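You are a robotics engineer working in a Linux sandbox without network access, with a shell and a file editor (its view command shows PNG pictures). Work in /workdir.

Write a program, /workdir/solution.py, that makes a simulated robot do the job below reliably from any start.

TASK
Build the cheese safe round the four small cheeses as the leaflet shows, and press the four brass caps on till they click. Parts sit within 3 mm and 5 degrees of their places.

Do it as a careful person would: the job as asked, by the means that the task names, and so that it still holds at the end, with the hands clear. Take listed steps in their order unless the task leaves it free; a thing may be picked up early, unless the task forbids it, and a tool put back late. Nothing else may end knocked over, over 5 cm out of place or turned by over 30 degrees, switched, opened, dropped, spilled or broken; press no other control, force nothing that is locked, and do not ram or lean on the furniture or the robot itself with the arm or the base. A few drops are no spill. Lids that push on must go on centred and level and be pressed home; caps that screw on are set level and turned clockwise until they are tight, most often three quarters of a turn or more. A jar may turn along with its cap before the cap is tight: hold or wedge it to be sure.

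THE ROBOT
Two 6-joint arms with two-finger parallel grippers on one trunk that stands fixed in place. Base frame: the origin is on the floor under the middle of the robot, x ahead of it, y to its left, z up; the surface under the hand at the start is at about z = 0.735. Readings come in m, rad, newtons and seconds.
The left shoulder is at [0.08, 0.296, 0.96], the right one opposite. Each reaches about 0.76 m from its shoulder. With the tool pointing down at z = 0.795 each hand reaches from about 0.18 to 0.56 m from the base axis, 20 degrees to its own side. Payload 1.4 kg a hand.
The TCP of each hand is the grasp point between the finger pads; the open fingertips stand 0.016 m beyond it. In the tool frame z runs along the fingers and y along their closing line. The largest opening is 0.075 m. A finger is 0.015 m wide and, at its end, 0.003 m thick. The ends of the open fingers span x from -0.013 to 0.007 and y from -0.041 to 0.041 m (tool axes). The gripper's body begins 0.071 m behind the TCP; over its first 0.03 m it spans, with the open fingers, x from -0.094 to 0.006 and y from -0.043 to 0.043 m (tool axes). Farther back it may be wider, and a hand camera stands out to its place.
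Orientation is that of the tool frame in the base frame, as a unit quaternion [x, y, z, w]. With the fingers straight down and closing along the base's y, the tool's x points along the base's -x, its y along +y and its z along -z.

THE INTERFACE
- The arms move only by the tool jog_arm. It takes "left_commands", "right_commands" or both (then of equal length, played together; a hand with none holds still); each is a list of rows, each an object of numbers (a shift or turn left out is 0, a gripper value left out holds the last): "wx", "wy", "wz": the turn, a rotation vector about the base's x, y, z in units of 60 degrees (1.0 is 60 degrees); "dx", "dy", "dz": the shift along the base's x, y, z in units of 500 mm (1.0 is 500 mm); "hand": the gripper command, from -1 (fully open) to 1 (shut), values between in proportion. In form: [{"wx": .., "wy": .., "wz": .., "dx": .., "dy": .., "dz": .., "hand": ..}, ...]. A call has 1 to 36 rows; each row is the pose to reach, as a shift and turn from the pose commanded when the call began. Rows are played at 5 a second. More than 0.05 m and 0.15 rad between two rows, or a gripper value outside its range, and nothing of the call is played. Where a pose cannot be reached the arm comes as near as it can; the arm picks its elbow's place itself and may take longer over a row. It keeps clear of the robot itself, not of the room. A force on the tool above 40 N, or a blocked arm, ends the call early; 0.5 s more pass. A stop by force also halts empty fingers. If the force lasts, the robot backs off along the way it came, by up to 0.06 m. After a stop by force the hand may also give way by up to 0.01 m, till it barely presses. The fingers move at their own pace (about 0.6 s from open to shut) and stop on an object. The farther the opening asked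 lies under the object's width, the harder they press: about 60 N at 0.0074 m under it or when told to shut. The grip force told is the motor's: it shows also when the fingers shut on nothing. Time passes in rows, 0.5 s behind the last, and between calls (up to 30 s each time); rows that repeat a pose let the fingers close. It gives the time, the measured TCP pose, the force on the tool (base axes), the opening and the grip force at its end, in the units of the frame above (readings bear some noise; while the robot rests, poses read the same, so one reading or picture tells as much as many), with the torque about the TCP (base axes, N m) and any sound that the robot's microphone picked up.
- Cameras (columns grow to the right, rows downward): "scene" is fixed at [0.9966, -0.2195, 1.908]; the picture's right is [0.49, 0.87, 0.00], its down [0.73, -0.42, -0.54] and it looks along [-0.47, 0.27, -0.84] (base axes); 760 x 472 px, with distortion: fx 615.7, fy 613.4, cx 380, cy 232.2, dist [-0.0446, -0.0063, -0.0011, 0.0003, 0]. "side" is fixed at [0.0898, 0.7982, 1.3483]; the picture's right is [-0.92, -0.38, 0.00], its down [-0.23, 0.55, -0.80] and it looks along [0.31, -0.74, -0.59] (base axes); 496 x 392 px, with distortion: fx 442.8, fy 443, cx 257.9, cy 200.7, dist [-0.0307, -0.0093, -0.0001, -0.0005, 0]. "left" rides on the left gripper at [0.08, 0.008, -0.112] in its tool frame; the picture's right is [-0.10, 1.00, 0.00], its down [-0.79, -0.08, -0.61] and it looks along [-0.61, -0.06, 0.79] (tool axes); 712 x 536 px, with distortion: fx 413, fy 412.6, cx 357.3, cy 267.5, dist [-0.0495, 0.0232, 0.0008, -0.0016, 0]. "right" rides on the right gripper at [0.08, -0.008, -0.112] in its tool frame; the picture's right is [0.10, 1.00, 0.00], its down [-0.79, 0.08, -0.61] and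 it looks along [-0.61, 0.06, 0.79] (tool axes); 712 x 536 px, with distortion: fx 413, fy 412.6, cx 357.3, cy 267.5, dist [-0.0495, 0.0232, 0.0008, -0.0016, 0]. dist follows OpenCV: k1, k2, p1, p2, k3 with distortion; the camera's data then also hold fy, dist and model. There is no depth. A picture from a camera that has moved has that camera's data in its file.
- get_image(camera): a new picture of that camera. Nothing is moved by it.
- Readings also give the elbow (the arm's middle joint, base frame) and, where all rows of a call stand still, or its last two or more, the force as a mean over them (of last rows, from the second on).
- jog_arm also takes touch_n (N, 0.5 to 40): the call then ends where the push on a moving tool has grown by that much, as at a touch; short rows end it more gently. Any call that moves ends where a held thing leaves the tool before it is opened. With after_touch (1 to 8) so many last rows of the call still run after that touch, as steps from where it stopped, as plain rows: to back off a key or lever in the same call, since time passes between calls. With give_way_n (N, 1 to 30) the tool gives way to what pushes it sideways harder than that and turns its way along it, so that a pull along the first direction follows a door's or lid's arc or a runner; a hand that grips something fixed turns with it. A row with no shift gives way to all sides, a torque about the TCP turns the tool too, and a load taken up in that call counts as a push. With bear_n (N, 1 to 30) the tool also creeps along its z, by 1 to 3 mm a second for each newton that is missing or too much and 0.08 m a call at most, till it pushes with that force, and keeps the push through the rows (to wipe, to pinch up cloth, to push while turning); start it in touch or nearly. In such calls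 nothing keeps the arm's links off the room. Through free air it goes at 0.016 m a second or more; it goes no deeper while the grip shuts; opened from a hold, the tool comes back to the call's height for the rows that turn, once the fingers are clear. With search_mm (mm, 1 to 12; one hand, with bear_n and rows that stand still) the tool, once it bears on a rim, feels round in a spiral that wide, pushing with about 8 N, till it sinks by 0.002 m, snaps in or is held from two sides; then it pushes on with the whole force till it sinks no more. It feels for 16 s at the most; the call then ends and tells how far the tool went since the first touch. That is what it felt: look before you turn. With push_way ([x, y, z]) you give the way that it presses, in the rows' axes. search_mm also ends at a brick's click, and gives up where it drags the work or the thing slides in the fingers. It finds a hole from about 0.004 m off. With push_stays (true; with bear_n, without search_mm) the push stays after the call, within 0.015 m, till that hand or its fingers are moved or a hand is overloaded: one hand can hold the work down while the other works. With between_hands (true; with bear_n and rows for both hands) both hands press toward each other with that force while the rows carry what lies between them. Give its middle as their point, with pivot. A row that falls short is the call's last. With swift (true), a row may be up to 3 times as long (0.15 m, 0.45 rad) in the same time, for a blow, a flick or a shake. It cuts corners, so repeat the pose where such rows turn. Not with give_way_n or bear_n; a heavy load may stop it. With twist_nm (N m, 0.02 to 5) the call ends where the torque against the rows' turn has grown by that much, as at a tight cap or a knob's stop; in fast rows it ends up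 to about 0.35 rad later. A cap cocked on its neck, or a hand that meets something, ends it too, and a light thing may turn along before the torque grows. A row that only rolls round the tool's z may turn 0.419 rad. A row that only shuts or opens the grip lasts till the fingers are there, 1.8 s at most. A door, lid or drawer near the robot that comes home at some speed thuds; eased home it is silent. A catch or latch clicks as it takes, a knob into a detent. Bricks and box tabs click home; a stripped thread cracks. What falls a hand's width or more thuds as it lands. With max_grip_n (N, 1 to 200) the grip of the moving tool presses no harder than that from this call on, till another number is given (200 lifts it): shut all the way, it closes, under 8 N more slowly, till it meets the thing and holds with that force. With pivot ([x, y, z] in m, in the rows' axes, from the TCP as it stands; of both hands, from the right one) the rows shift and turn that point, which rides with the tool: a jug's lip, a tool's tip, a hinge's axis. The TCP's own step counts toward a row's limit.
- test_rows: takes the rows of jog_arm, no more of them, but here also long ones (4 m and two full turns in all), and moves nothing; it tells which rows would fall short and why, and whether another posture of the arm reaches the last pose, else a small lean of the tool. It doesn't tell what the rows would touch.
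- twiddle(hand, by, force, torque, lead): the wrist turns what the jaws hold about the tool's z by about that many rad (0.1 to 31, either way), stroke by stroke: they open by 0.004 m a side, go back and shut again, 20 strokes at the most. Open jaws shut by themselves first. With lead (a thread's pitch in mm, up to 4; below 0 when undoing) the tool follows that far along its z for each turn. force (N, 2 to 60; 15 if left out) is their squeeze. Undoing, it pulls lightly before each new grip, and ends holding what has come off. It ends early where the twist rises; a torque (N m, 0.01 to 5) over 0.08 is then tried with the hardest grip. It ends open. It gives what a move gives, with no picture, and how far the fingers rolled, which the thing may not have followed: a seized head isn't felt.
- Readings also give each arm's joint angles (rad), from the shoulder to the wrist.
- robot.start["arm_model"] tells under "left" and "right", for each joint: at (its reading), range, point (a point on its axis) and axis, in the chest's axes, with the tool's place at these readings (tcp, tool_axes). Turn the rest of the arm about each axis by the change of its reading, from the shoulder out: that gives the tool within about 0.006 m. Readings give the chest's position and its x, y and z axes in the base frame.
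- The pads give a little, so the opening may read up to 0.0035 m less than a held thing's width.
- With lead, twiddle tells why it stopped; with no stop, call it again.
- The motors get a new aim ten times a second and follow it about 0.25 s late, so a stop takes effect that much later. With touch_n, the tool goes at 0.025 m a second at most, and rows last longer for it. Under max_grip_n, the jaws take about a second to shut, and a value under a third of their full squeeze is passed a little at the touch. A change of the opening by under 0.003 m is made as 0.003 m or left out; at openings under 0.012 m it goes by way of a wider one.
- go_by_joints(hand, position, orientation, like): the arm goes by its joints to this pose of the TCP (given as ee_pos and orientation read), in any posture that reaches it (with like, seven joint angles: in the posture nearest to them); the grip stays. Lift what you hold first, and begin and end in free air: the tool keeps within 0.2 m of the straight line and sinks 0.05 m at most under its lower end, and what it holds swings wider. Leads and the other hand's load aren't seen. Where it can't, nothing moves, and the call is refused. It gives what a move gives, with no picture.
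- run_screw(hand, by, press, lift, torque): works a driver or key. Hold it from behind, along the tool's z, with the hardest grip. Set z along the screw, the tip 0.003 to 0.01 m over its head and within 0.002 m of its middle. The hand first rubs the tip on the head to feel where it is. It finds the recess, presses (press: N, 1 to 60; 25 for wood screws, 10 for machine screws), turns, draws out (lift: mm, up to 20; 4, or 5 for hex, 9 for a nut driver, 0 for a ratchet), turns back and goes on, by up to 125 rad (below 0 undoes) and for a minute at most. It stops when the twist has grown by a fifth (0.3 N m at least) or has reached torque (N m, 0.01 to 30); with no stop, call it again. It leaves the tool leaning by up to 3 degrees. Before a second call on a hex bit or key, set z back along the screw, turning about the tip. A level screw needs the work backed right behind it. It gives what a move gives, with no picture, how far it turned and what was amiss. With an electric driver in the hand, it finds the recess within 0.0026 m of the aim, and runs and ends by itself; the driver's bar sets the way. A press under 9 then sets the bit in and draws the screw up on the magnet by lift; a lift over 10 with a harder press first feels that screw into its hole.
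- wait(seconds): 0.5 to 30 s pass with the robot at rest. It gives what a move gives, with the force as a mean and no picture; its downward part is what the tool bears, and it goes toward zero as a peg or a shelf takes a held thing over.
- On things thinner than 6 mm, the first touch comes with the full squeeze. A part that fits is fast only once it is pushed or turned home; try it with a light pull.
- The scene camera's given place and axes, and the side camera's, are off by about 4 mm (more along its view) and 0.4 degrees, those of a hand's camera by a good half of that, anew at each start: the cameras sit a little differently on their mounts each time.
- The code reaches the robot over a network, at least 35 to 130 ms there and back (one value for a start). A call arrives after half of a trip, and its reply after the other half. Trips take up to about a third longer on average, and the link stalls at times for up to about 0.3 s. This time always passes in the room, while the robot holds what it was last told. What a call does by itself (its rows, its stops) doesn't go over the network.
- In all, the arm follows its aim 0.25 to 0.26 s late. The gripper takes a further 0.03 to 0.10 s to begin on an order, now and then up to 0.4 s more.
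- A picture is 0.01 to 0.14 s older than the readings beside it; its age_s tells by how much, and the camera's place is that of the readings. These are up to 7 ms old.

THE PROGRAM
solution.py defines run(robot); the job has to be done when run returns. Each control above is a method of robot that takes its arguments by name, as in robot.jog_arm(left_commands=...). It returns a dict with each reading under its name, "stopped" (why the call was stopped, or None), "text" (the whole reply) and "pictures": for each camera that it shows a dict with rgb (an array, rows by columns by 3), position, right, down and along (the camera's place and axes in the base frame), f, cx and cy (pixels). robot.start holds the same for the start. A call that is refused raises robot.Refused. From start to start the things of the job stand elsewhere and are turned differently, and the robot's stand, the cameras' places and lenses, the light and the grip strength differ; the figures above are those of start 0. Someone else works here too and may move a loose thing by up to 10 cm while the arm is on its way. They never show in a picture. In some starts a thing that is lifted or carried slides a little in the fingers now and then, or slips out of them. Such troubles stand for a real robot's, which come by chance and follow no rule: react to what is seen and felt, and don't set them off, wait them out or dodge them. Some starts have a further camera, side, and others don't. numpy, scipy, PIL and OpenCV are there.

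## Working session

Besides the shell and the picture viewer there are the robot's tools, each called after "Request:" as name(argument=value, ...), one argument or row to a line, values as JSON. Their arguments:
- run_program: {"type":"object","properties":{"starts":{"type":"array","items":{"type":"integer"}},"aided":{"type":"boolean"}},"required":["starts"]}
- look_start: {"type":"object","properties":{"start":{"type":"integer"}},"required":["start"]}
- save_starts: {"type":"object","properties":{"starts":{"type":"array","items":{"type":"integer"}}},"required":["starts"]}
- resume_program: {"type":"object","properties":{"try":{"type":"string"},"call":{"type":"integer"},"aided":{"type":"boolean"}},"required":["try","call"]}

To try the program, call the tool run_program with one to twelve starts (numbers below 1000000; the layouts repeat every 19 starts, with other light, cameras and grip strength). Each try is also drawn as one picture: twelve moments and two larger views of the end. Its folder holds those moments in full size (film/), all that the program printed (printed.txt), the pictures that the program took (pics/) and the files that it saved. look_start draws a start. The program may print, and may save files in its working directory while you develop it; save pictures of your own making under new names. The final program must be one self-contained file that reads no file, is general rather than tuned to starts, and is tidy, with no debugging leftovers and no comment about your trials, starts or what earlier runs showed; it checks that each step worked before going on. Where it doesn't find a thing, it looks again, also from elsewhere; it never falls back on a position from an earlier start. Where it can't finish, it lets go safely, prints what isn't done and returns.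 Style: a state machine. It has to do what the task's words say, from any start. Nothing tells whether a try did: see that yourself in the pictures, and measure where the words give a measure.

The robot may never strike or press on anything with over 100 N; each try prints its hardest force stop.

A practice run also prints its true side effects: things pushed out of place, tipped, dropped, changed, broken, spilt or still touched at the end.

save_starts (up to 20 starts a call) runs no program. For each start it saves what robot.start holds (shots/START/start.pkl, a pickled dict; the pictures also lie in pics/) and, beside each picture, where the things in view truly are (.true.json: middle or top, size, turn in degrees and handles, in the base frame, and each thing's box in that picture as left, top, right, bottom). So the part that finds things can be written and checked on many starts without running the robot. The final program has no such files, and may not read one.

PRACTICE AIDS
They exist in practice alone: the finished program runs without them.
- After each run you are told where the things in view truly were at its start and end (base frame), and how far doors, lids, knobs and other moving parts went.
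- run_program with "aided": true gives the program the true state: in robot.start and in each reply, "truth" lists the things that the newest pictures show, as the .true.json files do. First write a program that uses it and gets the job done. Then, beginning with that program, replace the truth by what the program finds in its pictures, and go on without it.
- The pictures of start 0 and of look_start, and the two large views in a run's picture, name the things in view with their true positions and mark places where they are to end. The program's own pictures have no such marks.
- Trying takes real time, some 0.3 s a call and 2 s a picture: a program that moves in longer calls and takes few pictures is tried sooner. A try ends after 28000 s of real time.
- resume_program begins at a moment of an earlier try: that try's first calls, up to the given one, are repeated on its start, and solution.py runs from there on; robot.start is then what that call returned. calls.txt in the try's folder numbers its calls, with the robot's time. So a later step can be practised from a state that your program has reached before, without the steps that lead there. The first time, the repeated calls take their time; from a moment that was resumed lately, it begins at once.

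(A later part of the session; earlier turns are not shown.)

View /workdir/v/four069.png

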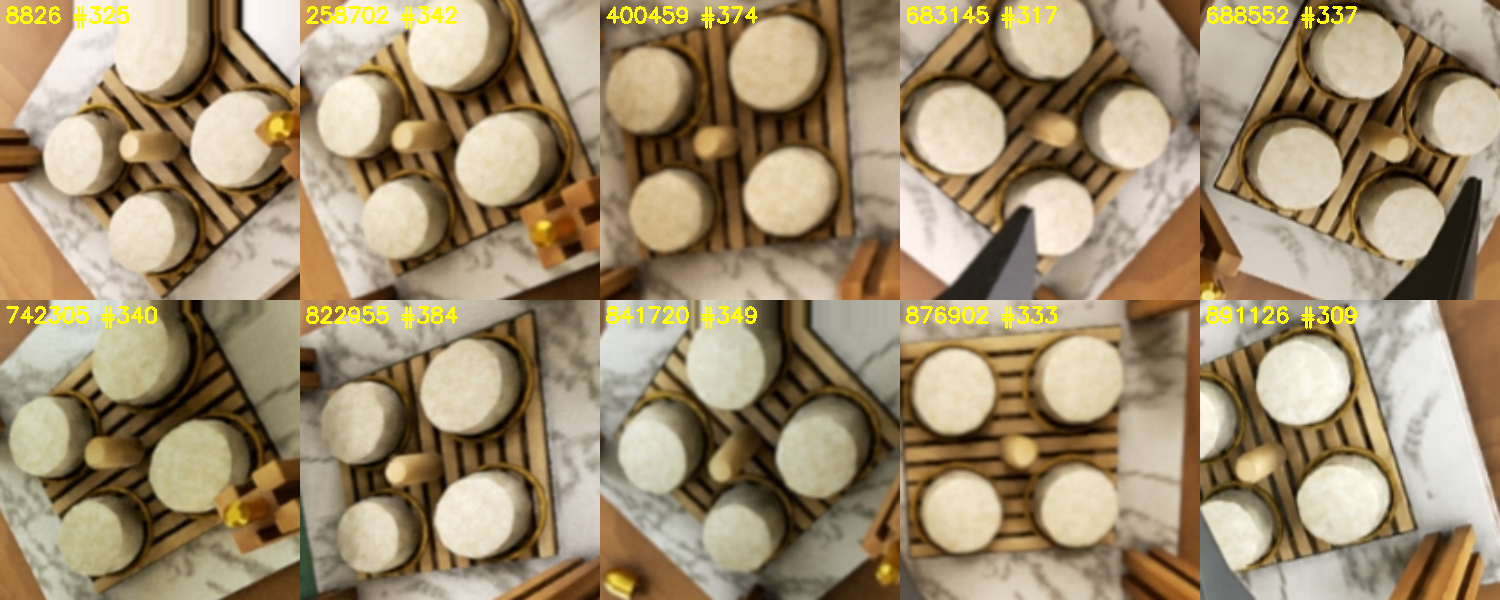

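View /workdir/runs/069_start683145/film.png

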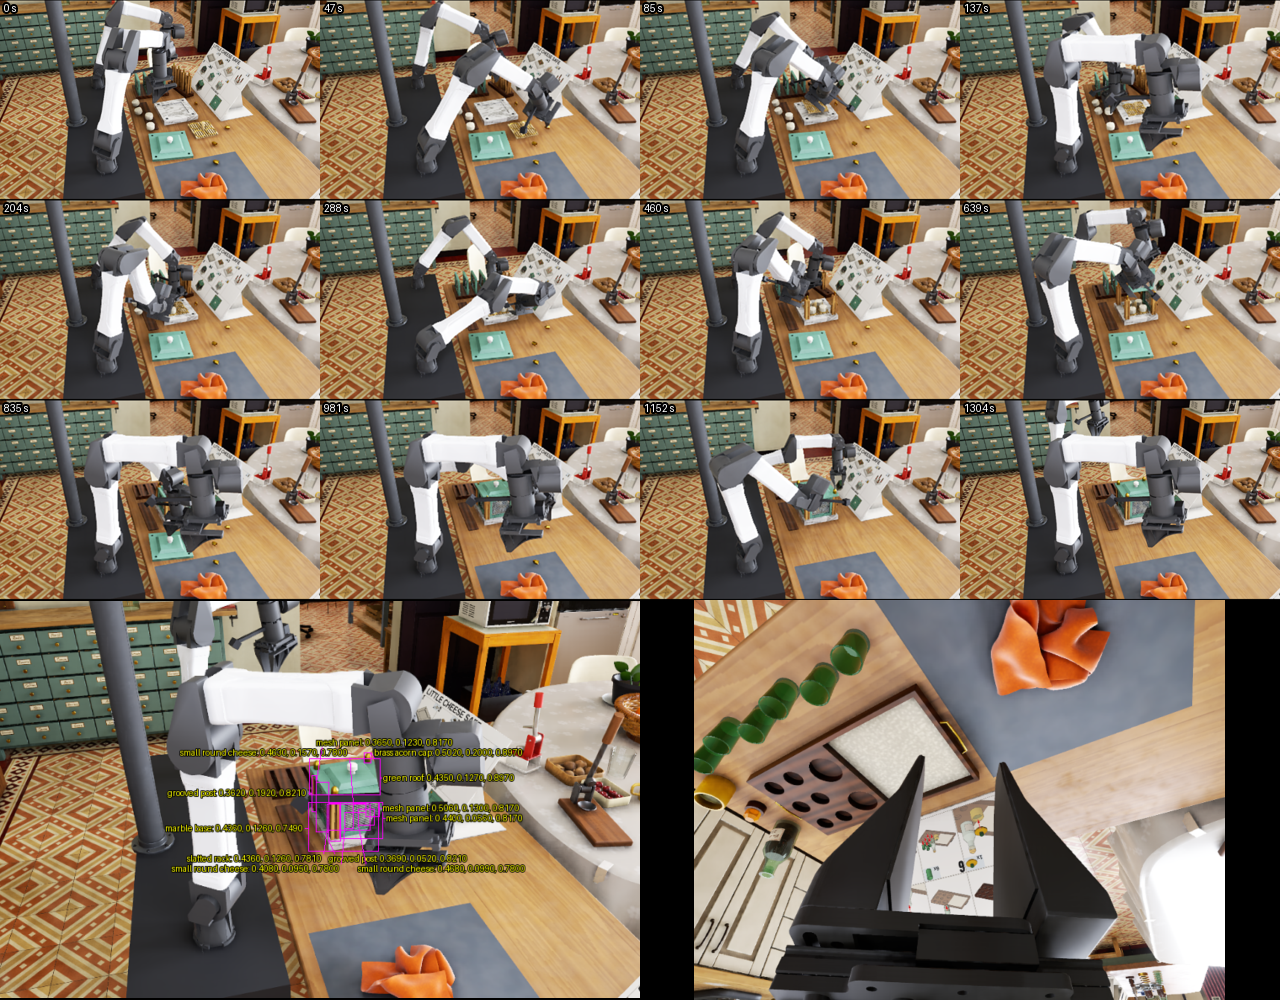

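View /workdir/runs/069_start876902/film.png

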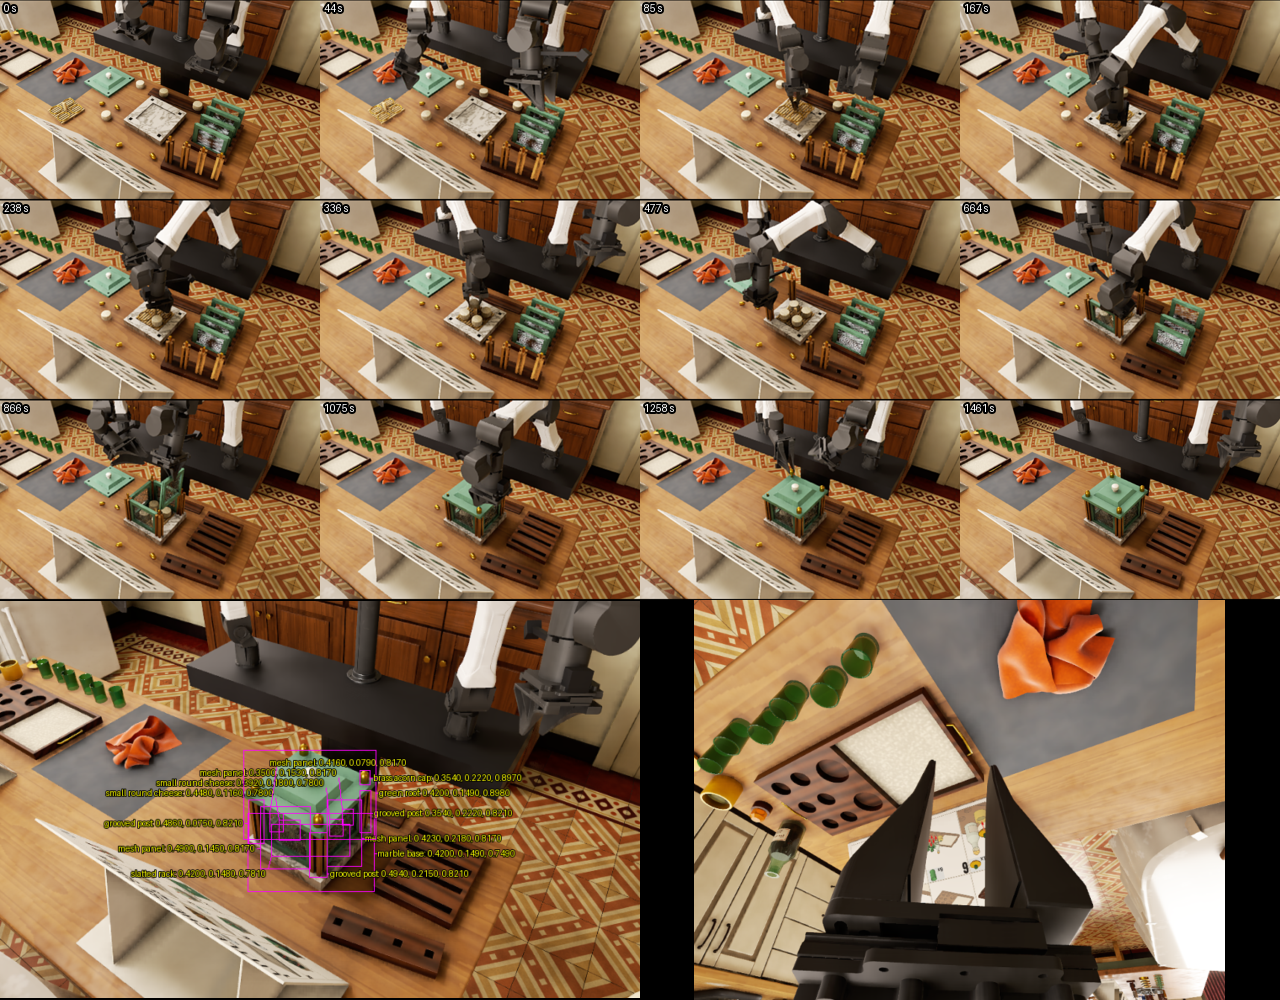

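```bash
cd /workdir && sed -n 1905,1925p solution.py && sed -n 2285,2312p solution.py && sed -n 2420,2432p solution.py && sed -n 2612,2736p solution.py; ls runs/069_start683145/pics | sort -n | tail -24; python3 - <<'E'
import glob,cv2,numpy as np
fs=sorted(glob.glob('/workdir/runs/069_start683145/pics/*.png'),key=lambda f:int(f.split('/')[-1].split('_')[0]))[-9:]
t=[]
for f in fs:
    im=cv2.resize(cv2.imread(f),(534,402)); cv2.putText(im,f.split('/')[-1],(5,22),0,.7,(0,255,255),2); t.append(im)
cv2.imwrite('/workdir/v/last683145.png',np.vstack([np.hstack(t[i:i+3]) for i in (0,3,6)]))
E
```

```text
        self.kind, self.carrier, self.thing, self.done, self.presses = kind, carrier, None, False, 0
        self.local = pose(rz(turn), np.array(at) * MM)
        self.turns = about_z({"panel": 2, "cheese": 24, "cap": 24}.get(kind, 4))
        self.entry = ENTRIES[kind] * MM             # how high above its seat it first meets the safe
        self.proud = 0.006 * (kind == "cap")        # how high it may stand until it is pressed on
        self.shorts = np.array({"panel": (0, 8, 16, 24, 32, 48), "cap": (0, 5)}.get(kind, (0,))) * MM
        self.near = 0.034 if kind == "panel" else 0.014                 # how high above its entry it is clear of the safe
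        self.slack = {"panel": 0.056, "cap": 0.010}.get(kind, 0.004)    # from how high it goes down by itself

    @property
    def open(self):
        """Whether there is still work to do here. A cap that won't click after some presses is left as it is."""
        return not self.done and self.presses < 5

    def holds(self, thing):
        """Whether a part is in this place or over it, if only askew."""
        return np.linalg.norm((thing.T - self.seats()[0])[:2, 3]) < 0.025

    def suits(self, offset):
        """Whether a part that is off the seat by this much sits in it."""
        level = np.linalg.norm(offset[3:5]) < {"cheese": 4.5, "cap": 12}.get(self.kind, 2.2) * DEG
            return self.choose
        elif len(cell.known()) < len(cell.things) and self.rounds < 2 or len(cell.known("base", "rack", "roof")) < 3:
            return self.overview
        else:
            base = cell.known("base")[0]
            self.steps, self.yard = places(base), yard(base, *cell.known("roof", "rack"))
            return self.choose
        return self.survey

    # -- choosing

    def choose(self):
        """Picks the next move of the leaflet's next step."""
        self.resume = self.choose
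        for place in self.steps[-1]:
            if place.thing and place.open:
                return self.clinch
        at = self.stage()
        if at is None:
            return None
        if self.fumbles > 3 and self.steps[at][0].kind in ("panel", "roof"):
            return self.review
        self.move = move = self.rescue(at) or self.early_move(at) or self.next_move(at)
        if move is None:
            return self.overview
        self.arm, self.thing, self.how = move.arm, move.thing, move.how
        return self.reach

                self.cell.disbelieve(thing)
                self.cell.misplace(thing)
                self.resume = self.survey
            raise Trouble("missed the " + thing.kind)

    def clicked(self):
        """Whether a cap has clicked since it was picked up."""
        return self.thing.kind == "cap" and self.cell.snaps > self.snaps

    def holding(self):
        return -0.005 < self.arm.opening - self.how.width < 0.008

    def grasp(self):
        self.resume = self.inspect
        self.let_go(self.how.ajar)
        self.arm.withdraw(0.04)
        return self.inspect

    def inspect(self):
        """Looks, from new sides if need be, whether the part sits in its place or has stuck where it was let go."""
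        cell, thing, place, carrier = self.cell, self.thing, self.move.place, self.move.place.carrier.thing
        high = max(self.move.short + place.proud, min(self.height(), place.slack) - 0.004) / 2
        thing.reset(inv(carrier.T) @ moved(self.seat(), UP * high), spread(np.array([1.5, 1.5, 1.5 + high / MM]), 2), carrier)
        seen = self.sight_load(*self.eyes).get(thing)
        for arm in (self.arm, self.arm.other):
            if not (seen and place.suits(self.offset())) and cell.watch(arm, thing, carrier, thing.middle, True):
                seen = self.sight_load(arm.side).get(thing) or seen
        if not seen and not self.clicked():
            cell.misplace(thing)
            return self.survey
        if place.suits(self.offset()) or self.clicked():
            place.fill(thing, self.seat())
            self.retries, self.rounds, cell.dropped = 0 if thing.home else self.retries, 1, []
            return self.choose
        self.resume = self.choose
        raise Trouble("the " + thing.kind + " sits askew")

    def clinch(self):
        """Takes a cap anew from above, and presses harder and harder until it clicks. If that fails twice, it is set anew."""
        cell, place = self.cell, next(place for place in self.steps[-1] if place.thing and place.open)
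        self.thing, self.how = thing, how = place.thing, HANDLING["cap"]
        if not self.clicked():
            place.presses += 1
            upright = 4 * lean(how.grips @ pose(DOWN)) ** 2 + cell.rng.uniform(0, min(1, place.presses - 1), len(how.grips))
            costs = {arm: cost_to_take(arm, thing, how, thing.T) + upright for arm in cell.arms.values()}
            self.arm = arm = min(costs, key=lambda arm: costs[arm].min())
            grip = how.grips[costs[arm].argmin()]
            self.approach(grip)
            cell.look(arm.side, thing)
            self.close_in(grip)
            q = arm.q
            for force in (10, 16, 22, 27, 32, 36):
                if not self.clicked():
                    arm.steer(arm.pushing(q, thing.T[:3, 3], -force * UP), step=0.012)
            arm.steer(q, step=0.015)
            arm.grip(how.ajar)
            arm.withdraw(0.04)
        if not self.clicked():
            if place.presses == 2:
                place.empty()
                thing.loosen(thing.play(3))
            raise Trouble("the cap did not click")
        place.done, self.retries = True, 0
        return self.choose

    # -- mishaps and the end

    def recover(self):
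        """The hand backs off. A load that it still holds is tried again; one that is gone is sought."""
        arm, thing = self.arm, self.thing
        for each in self.cell.arms.values():
            each.claims = []
            if not each.aim_known:
                each.set_aim()
        if arm is None:
            return self.resume
        with contextlib.suppress(Trouble):
            if self.retries > 1 or arm.room(arm.q[None])[0] < min(0.01, arm.room(arm.q[None], ignore=[arm.other])[0]):
                arm.other.rest(False)
        over = arm.held and np.linalg.norm(self.offset()[:2]) < 0.03
        if arm.held and not self.holding():
            thing.hand_to(None)
            guided = over and isinstance(self.move.place, Place) and thing.kind != "cheese"     # a cheese may have toppled
            arm.held, self.resume = None, self.inspect if guided else self.survey
            if not guided:
                self.cell.misplace(thing)
        if over and arm.held and self.clicked():
            return self.release
        if arm.held:
            self.fumbles += 1
            thing.loosen(thing.play(2))
        elif arm.opening < self.how.ajar - 0.003:
            arm.grip(self.how.ajar)
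        if over and arm.held and self.height() < self.move.place.entry + HOVER:
            arm.withdraw(self.move.place.entry + HOVER + 0.005 - self.height())
        elif not arm.held and arm.room(arm.q[None], ignore=[arm.other])[0] < 0.01:
            arm.withdraw(0.03)
        return self.resume

    def review(self):
        """A panel that is jammed above its seat spreads the posts, which keeps later parts out. It has to be set anew."""
        cell, base, self.fumbles = self.cell, self.cell.known("base")[0], 0
        for place in (place for place in sum(self.steps, []) if place.kind == "panel" and place.thing):
            thing, seat = place.thing, place.thing.local
            place.empty()
            thing.reset(moved(seat, UP * 0.006), spread(np.array([1.5, 1.5, 8]), 2), base)
            for arm in cell.arms.values():
                if cell.watch(arm, thing, base, thing.middle, True):
                    cell.look(arm.side, thing, base)
            if (thing.local - seat)[2, 3] < 0.008:
                place.fill(thing, base.T @ seat)
        return self.choose

    def unload(self):
        """Lowers a load for which no place was found as far as there is room below it, and lets go."""
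        arm = self.arm
        with contextlib.suppress(Trouble):
            q, spare = arm.joints_for(moved(arm.T, -UP * np.arange(0, 0.4, 0.004)[:, None]))
            free = np.cumprod((arm.room(q) > -0.002) & (spare > 0))
            arm.steer(*q[:max(1, free.sum())], step=0.008)
        self.let_go(self.how.ajar)
        arm.withdraw(0.04)

    def finish(self):
        """Empties the hands, takes them away, and tells what is not done."""
        with contextlib.suppress(Trouble):
            if self.arm and self.arm.held:
                self.unload()
        for arm in self.cell.arms.values():
            with contextlib.suppress(Trouble):
                arm.rest()
        left = collections.Counter(place.kind for place in sum(self.steps or places(None), []) if not place.done)
        undone = ", ".join(f"{count} x {kind}" for kind, count in left.items())
        print("Not done: " + undone if undone else "The cheese safe is built.")


def run(robot):
    Builder(Cell(robot)).run()
719_left.json
719_left.png
721_left.json
721_left.png
724_right.json
724_right.png
725_left.json
725_left.png
728_right.json
728_right.png
729_left.json
729_left.png
733_right.json
733_right.png
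734_left.json
734_left.png
737_right.json
737_right.png
738_left.json
738_left.png
743_left.json
743_left.png
745_left.json
745_left.png
```

View /workdir/v/last683145.png

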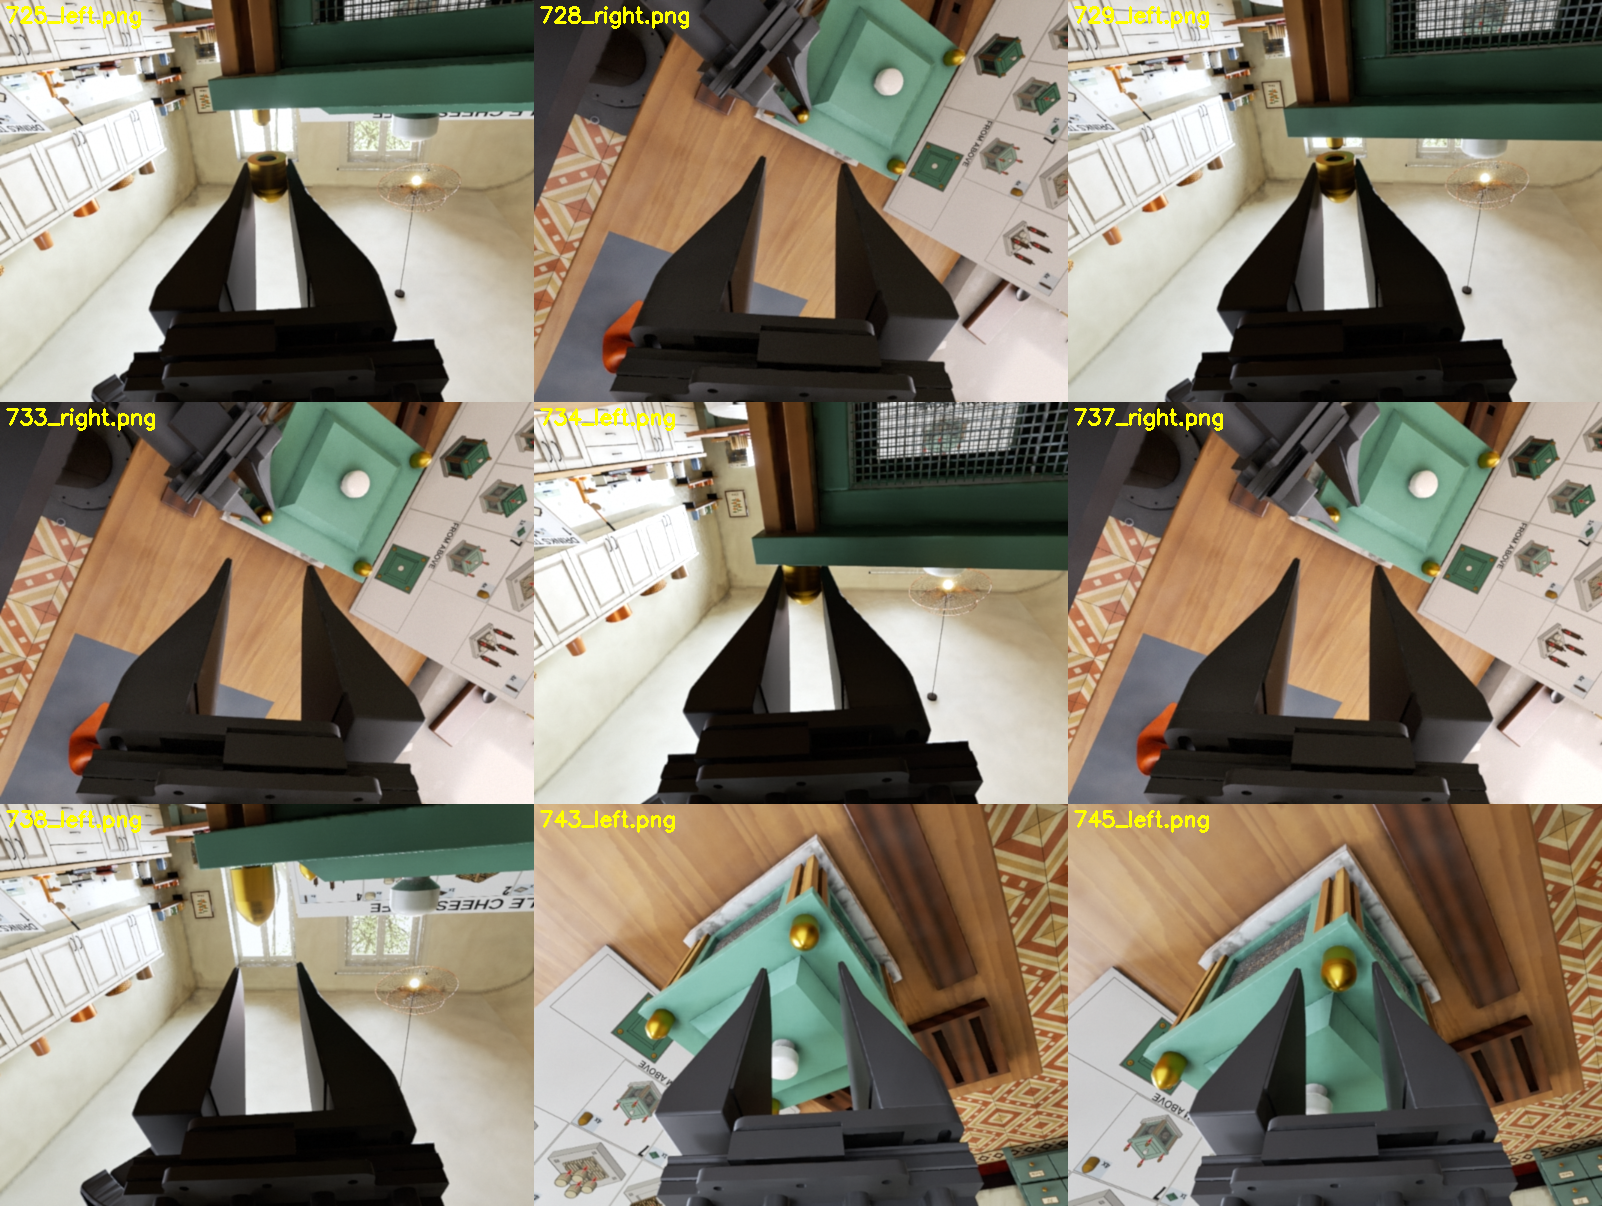

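```bash
cd /workdir && python3 - <<'E'
import numpy as np
D={
742305:((.548,.055,-106),[(.596,-.032,-106),(.634,.103,-106),(.5,.142,-106),(.461,.007,-106)],(.548,.055,-16),[(.511,.034),(.568,.018),(.586,.076),(.528,.092)],[(.615,.035,-106),(.48,.075,-106),(.528,-.013,-16),(.567,.122,-16)],(.548,.055,-106)),
683145:((.436,.126,-87),[(.369,.052,-177),(.362,.192,-177),(.502,.2,-86),(.509,.06,2)],(.436,.126,94),[(.463,.157),(.468,.099),(.408,.095),(.404,.155)],[(.44,.056,-177),(.365,.123,93),(.431,.196,-177),(.506,.13,93)],(.435,.127,-87)),
400459:((.524,.069,-90),[(.593,.139,-179),(.453,.139,-90),(.454,-.002,-90),(.594,-.001,-90)],(.524,.069,91),[(.495,.04),(.553,.099)],[(.594,.069,-90),(.453,.069,-90),(.524,-.002,0),(.523,.138,-180)],(.524,.069,-90)),
891126:((.484,.112,-88),[(.416,.04,-88),(.556,.045,-88),(.411,.18,-88),(.551,.185,-178)],(.484,.112,-178),[(.455,.08),(.513,.143),(.515,.083),(.453,.141)],[(.553,.115,-88),(.481,.182,-178),(.413,.109,92),(.485,.042,-178)],(.483,.112,-88)),
258702:((.439,.068,-91),[(.508,-.003,-92),(.367,-.002,-91),(.51,.137,-91),(.37,.139,-91)],(.439,.068,89),[(.408,.039),(.41,.097),(.468,.099)],[(.509,.066,-91),(.369,.068,89),(.439,.138,-1),(.437,-.002,-1)],(.439,.068,179)),
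876902:((.42,.149,-93),[(.346,.083,87),(.486,.075,176),(.494,.215,87),(.354,.222,-93)],(.42,.148,-4),[(.45,.176),(.448,.116),(.387,.119),(.392,.18)],[(.35,.153,87),(.49,.145,-93),(.416,.079,177),(.423,.218,177)],(.42,.149,-93)),
822955:((.497,.056,94),[(.431,-.018,-86),(.562,.13,-86),(.571,-.009,-86),(.422,.121,-86)],(.496,.057,-86),[(.525,.089),(.527,.029)],[(.566,.06,-86),(.491,.126,4),(.427,.052,-86),(.501,-.014,4)],(.497,.056,4)),
841720:((.435,.042,-91),[(.366,.114,-1),(.363,-.027,-1),(.507,.11,-1),(.503,-.03,-2)],(.435,.042,-92),[(.405,.073),(.464,.011),(.404,.013),(.466,.071)],[(.505,.04,-91),(.365,.043,89),(.436,.112,179),(.433,-.029,-1)],(.435,.041,-1)),
688552:((.482,.097,-90),[(.412,.167,-90),(.552,.167,-180),(.552,.027,-90),(.412,.027,-90)],(.482,.097,-91),[(.514,.127),(.454,.128),(.512,.066),(.451,.068)],[(.552,.097,-90),(.482,.027,180),(.481,.167,-180),(.412,.098,90)],(.482,.097,-90)),
8826:((.432,.037,-95),[(.495,-.039,-95),(.356,-.027,-95),(.368,.113,-95),(.508,.101,-95)],(.433,.036,85),[(.399,.008),(.462,.005),(.465,.063),(.405,.069)],[(.501,.031,-95),(.438,.106,175),(.362,.042,-95),(.425,-.033,-5)],(.432,.037,-95))}
for s,(b,po,ra,ch,pa,ro) in D.items():
    a=np.radians(b[2]); R=np.array([[np.cos(a),np.sin(a)],[-np.sin(a),np.cos(a)]])
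    def e(L,t): return max(np.linalg.norm(np.sort(np.abs(R@(np.array(p[:2])-b[:2])))*1e3-t) for p in L)
    ang=max(abs((p[2]-b[2]+45)%90-45) for p in po+pa+[ra,ro])
    print(s,'post %.1f rack %.1f cheese %.1f panel %.1f roof %.1f  angle %d'%(e(po,(70,70)),e([ra],(0,0)),e(ch,(30,30)),e(pa,(0,70)),e([ro],(0,0)),ang))
E
for s in 742305 841720; do cat runs/069_start$s/printed.txt; grep -v "jog_arm$\|get_image$" runs/069_start$s/calls.txt | head; done; cmp solution.py runs/069_start8826/solution.py && echo same
```

```text
742305 post 0.6 rack 0.0 cheese 1.0 panel 1.0 roof 0.0  angle 0
683145 post 0.9 rack 0.0 cheese 1.5 panel 1.3 roof 1.4  angle 1
400459 post 1.0 rack 0.0 cheese 1.4 panel 1.4 roof 0.0  angle 1
891126 post 0.8 rack 0.0 cheese 1.0 panel 1.4 roof 1.0  angle 0
258702 post 1.5 rack 0.0 cheese 2.2 panel 1.2 roof 0.0  angle 1
876902 post 0.6 rack 1.0 cheese 2.2 panel 1.1 roof 0.0  angle 1
822955 post 1.3 rack 1.4 cheese 2.2 panel 1.2 roof 0.0  angle 0
841720 post 1.1 rack 0.0 cheese 0.7 panel 1.3 roof 1.0  angle 1
688552 post 0.0 rack 0.0 cheese 2.2 panel 1.0 roof 0.0  angle 1
8826 post 0.7 rack 1.4 cheese 2.8 panel 1.1 roof 0.0  angle 0
mishap: stopped in row 7 (left hand): the held thing left the tool; the commanded pose is now the measured one
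The cheese safe is built.
2 13.3 s go_by_joints
6 19.1 s go_by_joints
674 1304.5 s go_by_joints
675 1305.2 s go_by_joints
mishap: the panel sits askew
mishap: stopped in row 5 (right hand): the held thing left the tool; the commanded pose is now the measured one
mishap: stopped in row 7 (right hand): the held thing left the tool; the commanded pose is now the measured one
The cheese safe is built.
1 8.4 s go_by_joints
3 12.3 s go_by_joints
518 984.0 s go_by_joints
519 984.8 s go_by_joints
635 1222.1 s go_by_joints
636 1222.9 s go_by_joints
same
```

View /workdir/runs/069_start841720/film.png

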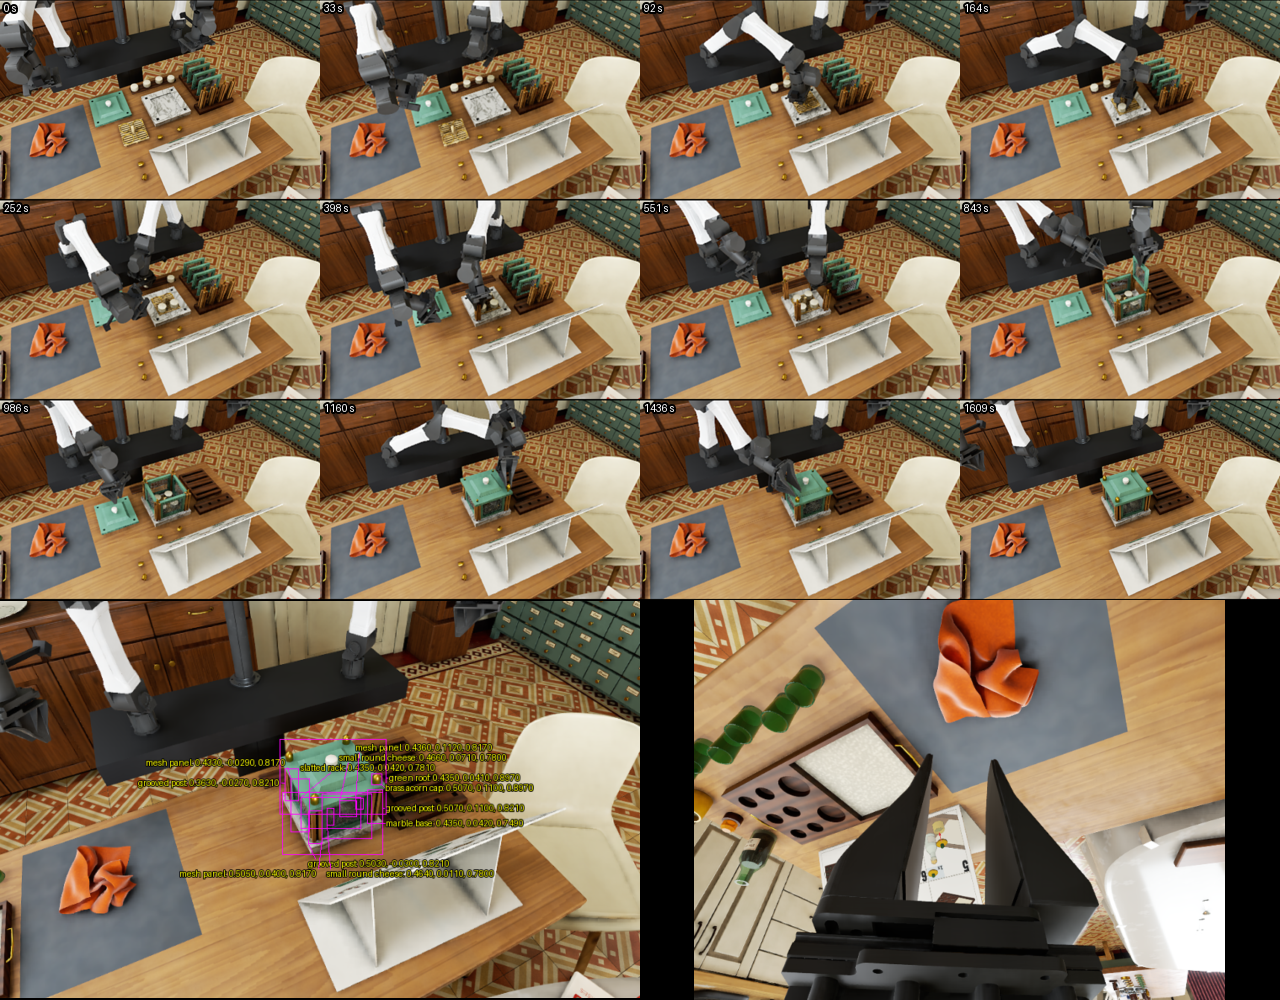

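View /workdir/runs/069_start742305/film.png

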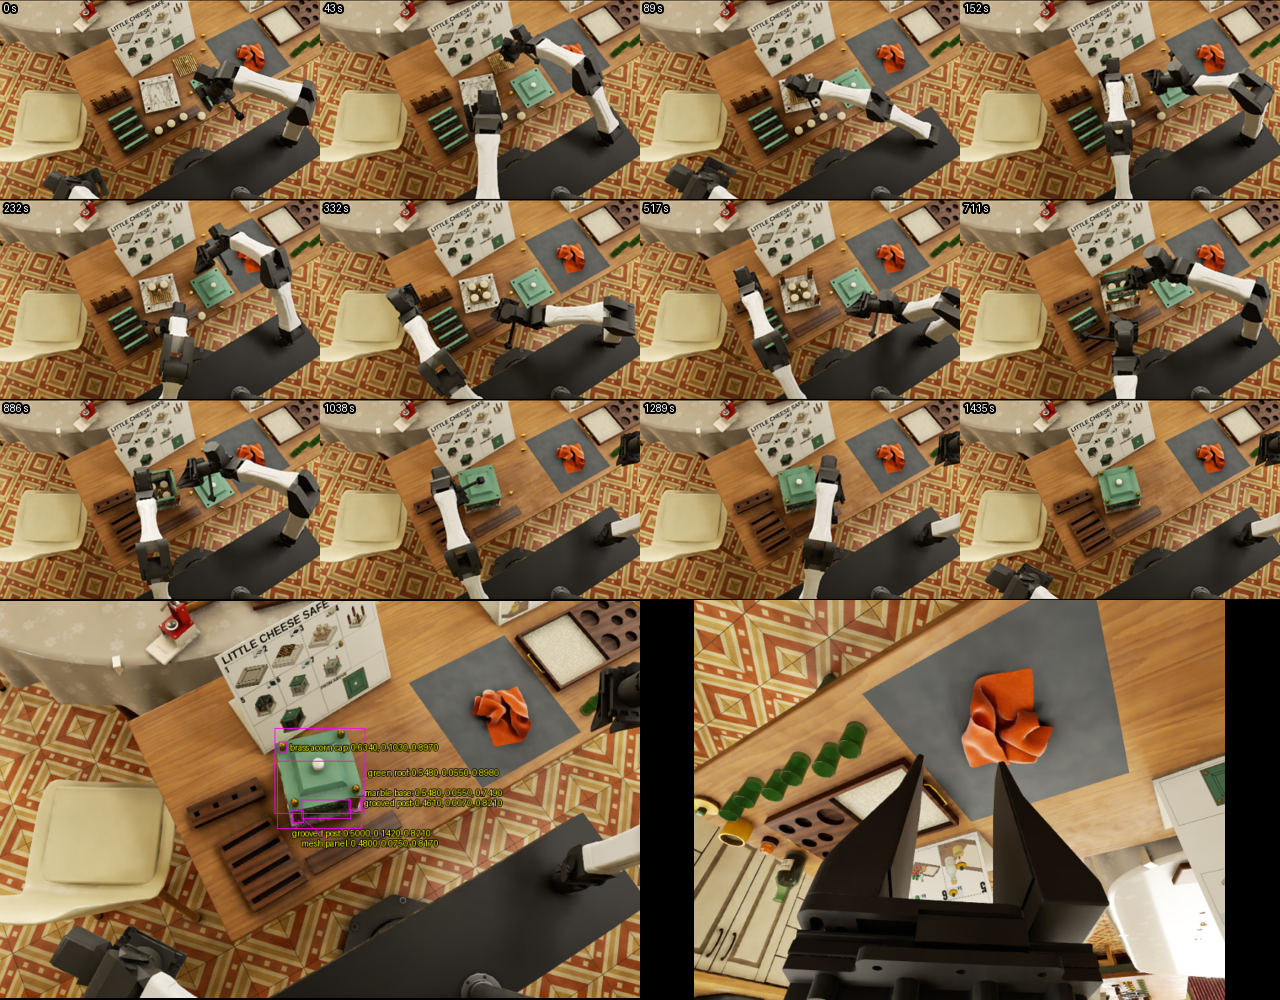

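```bash
cd /workdir && sed -n 1896,1975p solution.py; grep -n -i "cheese" solution.py | head -60
```

```text
ENTRIES = {"rack": RECESS, "cheese": 3, "post": SHOULDER, "panel": POST_TOP - SHOULDER, "roof": 23, "cap": 11}


class Place:
    """Where one part belongs: a pose on a thing that is there before it."""

    fall = 0.016            # a fall this deep counts as much as a tight grip

    def __init__(self, kind, carrier, at, turn=0.0):
        self.kind, self.carrier, self.thing, self.done, self.presses = kind, carrier, None, False, 0
        self.local = pose(rz(turn), np.array(at) * MM)
        self.turns = about_z({"panel": 2, "cheese": 24, "cap": 24}.get(kind, 4))
        self.entry = ENTRIES[kind] * MM             # how high above its seat it first meets the safe
        self.proud = 0.006 * (kind == "cap")        # how high it may stand until it is pressed on
        self.shorts = np.array({"panel": (0, 8, 16, 24, 32, 48), "cap": (0, 5)}.get(kind, (0,))) * MM
        self.near = 0.034 if kind == "panel" else 0.014                 # how high above its entry it is clear of the safe
        self.slack = {"panel": 0.056, "cap": 0.010}.get(kind, 0.004)    # from how high it goes down by itself

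    @property
    def open(self):
        """Whether there is still work to do here. A cap that won't click after some presses is left as it is."""
        return not self.done and self.presses < 5

    def holds(self, thing):
        """Whether a part is in this place or over it, if only askew."""
        return np.linalg.norm((thing.T - self.seats()[0])[:2, 3]) < 0.025

    def suits(self, offset):
        """Whether a part that is off the seat by this much sits in it."""
        level = np.linalg.norm(offset[3:5]) < {"cheese": 4.5, "cap": 12}.get(self.kind, 2.2) * DEG
        return level and np.linalg.norm(offset[:2]) < 2.8 * MM and offset[2] < self.proud + 2.2 * MM

    def fill(self, thing, seat):
        self.thing, thing.home, self.done, base = thing, True, self.kind != "cap", self.carrier.thing
        if self.kind in ("post", "panel"):
            thing.reset(inv(base.T) @ seat, spread(0.3, 0.3), base)
            base.carry(base.members + [thing])

    def empty(self):
        self.carrier.thing.carry([t for t in self.carrier.thing.members if t is not self.thing])
        self.thing.home, self.thing, self.done = False, None, False

    def seats(self):
        """The poses in which the part is right. It may be let go above them, by one of the shorts."""
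        T = self.carrier.thing.T if self.carrier.thing else self.carrier.seats()[0]
        return T @ self.local @ self.turns


class Slot(Place):
    """Where a post or a panel stood at first, and can be put back."""

    def __init__(self, row, local):
        super().__init__(ROWS[row.kind][0], SimpleNamespace(thing=row), local[:3, 3] / MM, heading(local[:3, 0]))
        self.entry, self.shorts, self.near, self.slack = row.shape.high[2] - local[2, 3], np.zeros(1), 0.014, 0.005

    def fill(self, thing, seat):
        thing.reset(inv(self.carrier.thing.T) @ seat, spread(0.7, 0.6), self.carrier.thing)


def free_slots(cell, thing):
    slots = [Slot(row, local) for row in cell.known(*ROWS) for local in ROWS[row.kind][1] if ROWS[row.kind][0] == thing.kind]
    others = [t for t in cell.known(thing.kind) if t is not thing]
    return [slot for slot in slots if all(apart(slot.seats()[0], t.T)[0] > 0.03 for t in others)]


class Station:
    """Free spots on the table, where a part is put down to be taken anew."""

    entry, shorts, fall = 0.0, np.array([1, 4, 7]) * MM, 0.003

    def __init__(self, poses):
        self.poses = poses

    def seats(self):
        return self.poses


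def yard(base, *things):
    """Spots on the bare table: under and between things that lie on it, and from them to the base."""
    feet = np.vstack([base.middle] + [apply(t.T, (t.shape.high - 0.015) * np.c_[CORNERS, np.zeros(4)]) for t in things])
1:"""Build the little cheese safe: rack, cheeses, posts, panels, roof and caps, in the leaflet's order."""
326:def cheese_shape(cue):
390:          "cheese": cheese_shape(WHITE), "shaded cheese": cheese_shape(ANY),
656:LYING = {"cap": pose(ry(np.pi / 2), (-0.011, 0, 0.009)), "cheese": pose(ry(np.pi / 2), (-0.013, 0, 0.0205))}
683:    It is below 1 on a cheese, and above on the rack's slats or where too little shows."""
757:    """A cheese that has come down on the base or the rack.
761:        super().__init__(SHAPES["shaded cheese"], 3, [0], (), moved(rest, UP * 0.031), (2.5, tilt), worth=1.08, rare=True)
866:        "cheese": [Clue(SHAPES["cheese"], 5, [0], [(hoop(11, 24), PALE, 1), (hoop(36, 17), PALE, -0.8)],
868:                   *(Clue(SHAPES["cheese"], 5, [0], [(hoop(9, 24), PALE, 1), (hoop(36, 20), PALE, -0.8)],
869:                          rest, (2, 8), 0.45, 1.05, rare=True) for rest in (LYING["cheese"], leaning)),
870:                   Perched(np.eye(4), 8), Perched(LYING["cheese"], 5)],
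1111:LOADS = {"roof": 2.8, "rack": 0.9, "panel": 0.8, "cheese": 0.55, "post": 0.55, "cap": 0.3}      # N
1428:KIT = {"base": 1, "roof": 1, "holder": 1, "panel": 4, "stand": 1, "post": 4, "leaflet": 1, "rack": 1, "cheese": 4, "cap": 4}
1430:         SHAPES["cheese"]: (range(0, 360, 24), 10), SHAPES["shaded cheese"]: (range(0, 180, 20), 9),
1573:        """Whether a thing may be at T in the camera's axes. By its outline alone, an empty ring would pass for a cheese."""
1574:        if thing.kind != "cheese" or thing.hand:
1646:        if shape in (SHAPES["bare cap"], SHAPES["cheese"], SHAPES["shaded cheese"]) and lean(seed) < 0.5:
1672:        A cheese that has tumbled looks much like the marble, so the earlier looks for it have to agree."""
1679:        if kind == "cheese" and missing[0].astray and picture.camera in SIDES:
1703:        """Enters a thing that has been found. A cap, being small, and a cheese that may have tumbled have to be found twice."""
1712:        twice = thing.kind == "cap" or thing.kind == "cheese" and thing.astray
1718:        thing.shape = thing.shape if thing.kind == "cheese" else SHAPES[thing.kind]
1800:        seen = self.study(picture, *{t: 0 for t in (*guessed, *wanted) if t.kind not in ("rack", "cheese", "cap")})
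1832:        views, steep = [], bool(thing and thing.astray and thing.kind == "cheese")      # from above it is plain how it lies
1896:ENTRIES = {"rack": RECESS, "cheese": 3, "post": SHOULDER, "panel": POST_TOP - SHOULDER, "roof": 23, "cap": 11}
1907:        self.turns = about_z({"panel": 2, "cheese": 24, "cap": 24}.get(kind, 4))
1925:        level = np.linalg.norm(offset[3:5]) < {"cheese": 4.5, "cap": 12}.get(self.kind, 2.2) * DEG
1984:    cheeses = [Place("cheese", rack, (*RING * c, DECK)) for c in CORNERS]
1991:    return [[rack], cheeses, posts, panels, [roof], caps]
2031:def lying_cheese_grips(tilts):
2032:    """Across a cheese that lies on its side. Either face may become its top."""
2034:        grip = inv(LYING["cheese"]) @ tool_pose((0, 0, 0.0205), yaw, tilt * DEG) @ shift(0, 0, -0.011)
2063:    "cheese": Handling(40.5, 2, 8, 35, [*upright_grips(24, [(0, 24, 0)], range(-30, 55, 7)),
2065:    "lying cheese": Handling(40.5, 2, 8, 35, lying_cheese_grips(range(-54, 55, 3))),
2336:                if thing.kind in ("cheese", "cap") and not thing.handy:
2419:            if thing.astray and thing.kind == "cheese":
2574:        within = {"cheese": 1.8, "roof": 1.5}.get(self.thing.kind, 1.3) * MM
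2602:        force = {"cheese": 1.5, "cap": 2, "panel": 4}.get(thing.kind, 7) * (short == 0)
2681:            guided = over and isinstance(self.move.place, Place) and thing.kind != "cheese"     # a cheese may have toppled
2732:        print("Not done: " + undone if undone else "The cheese safe is built.")
```

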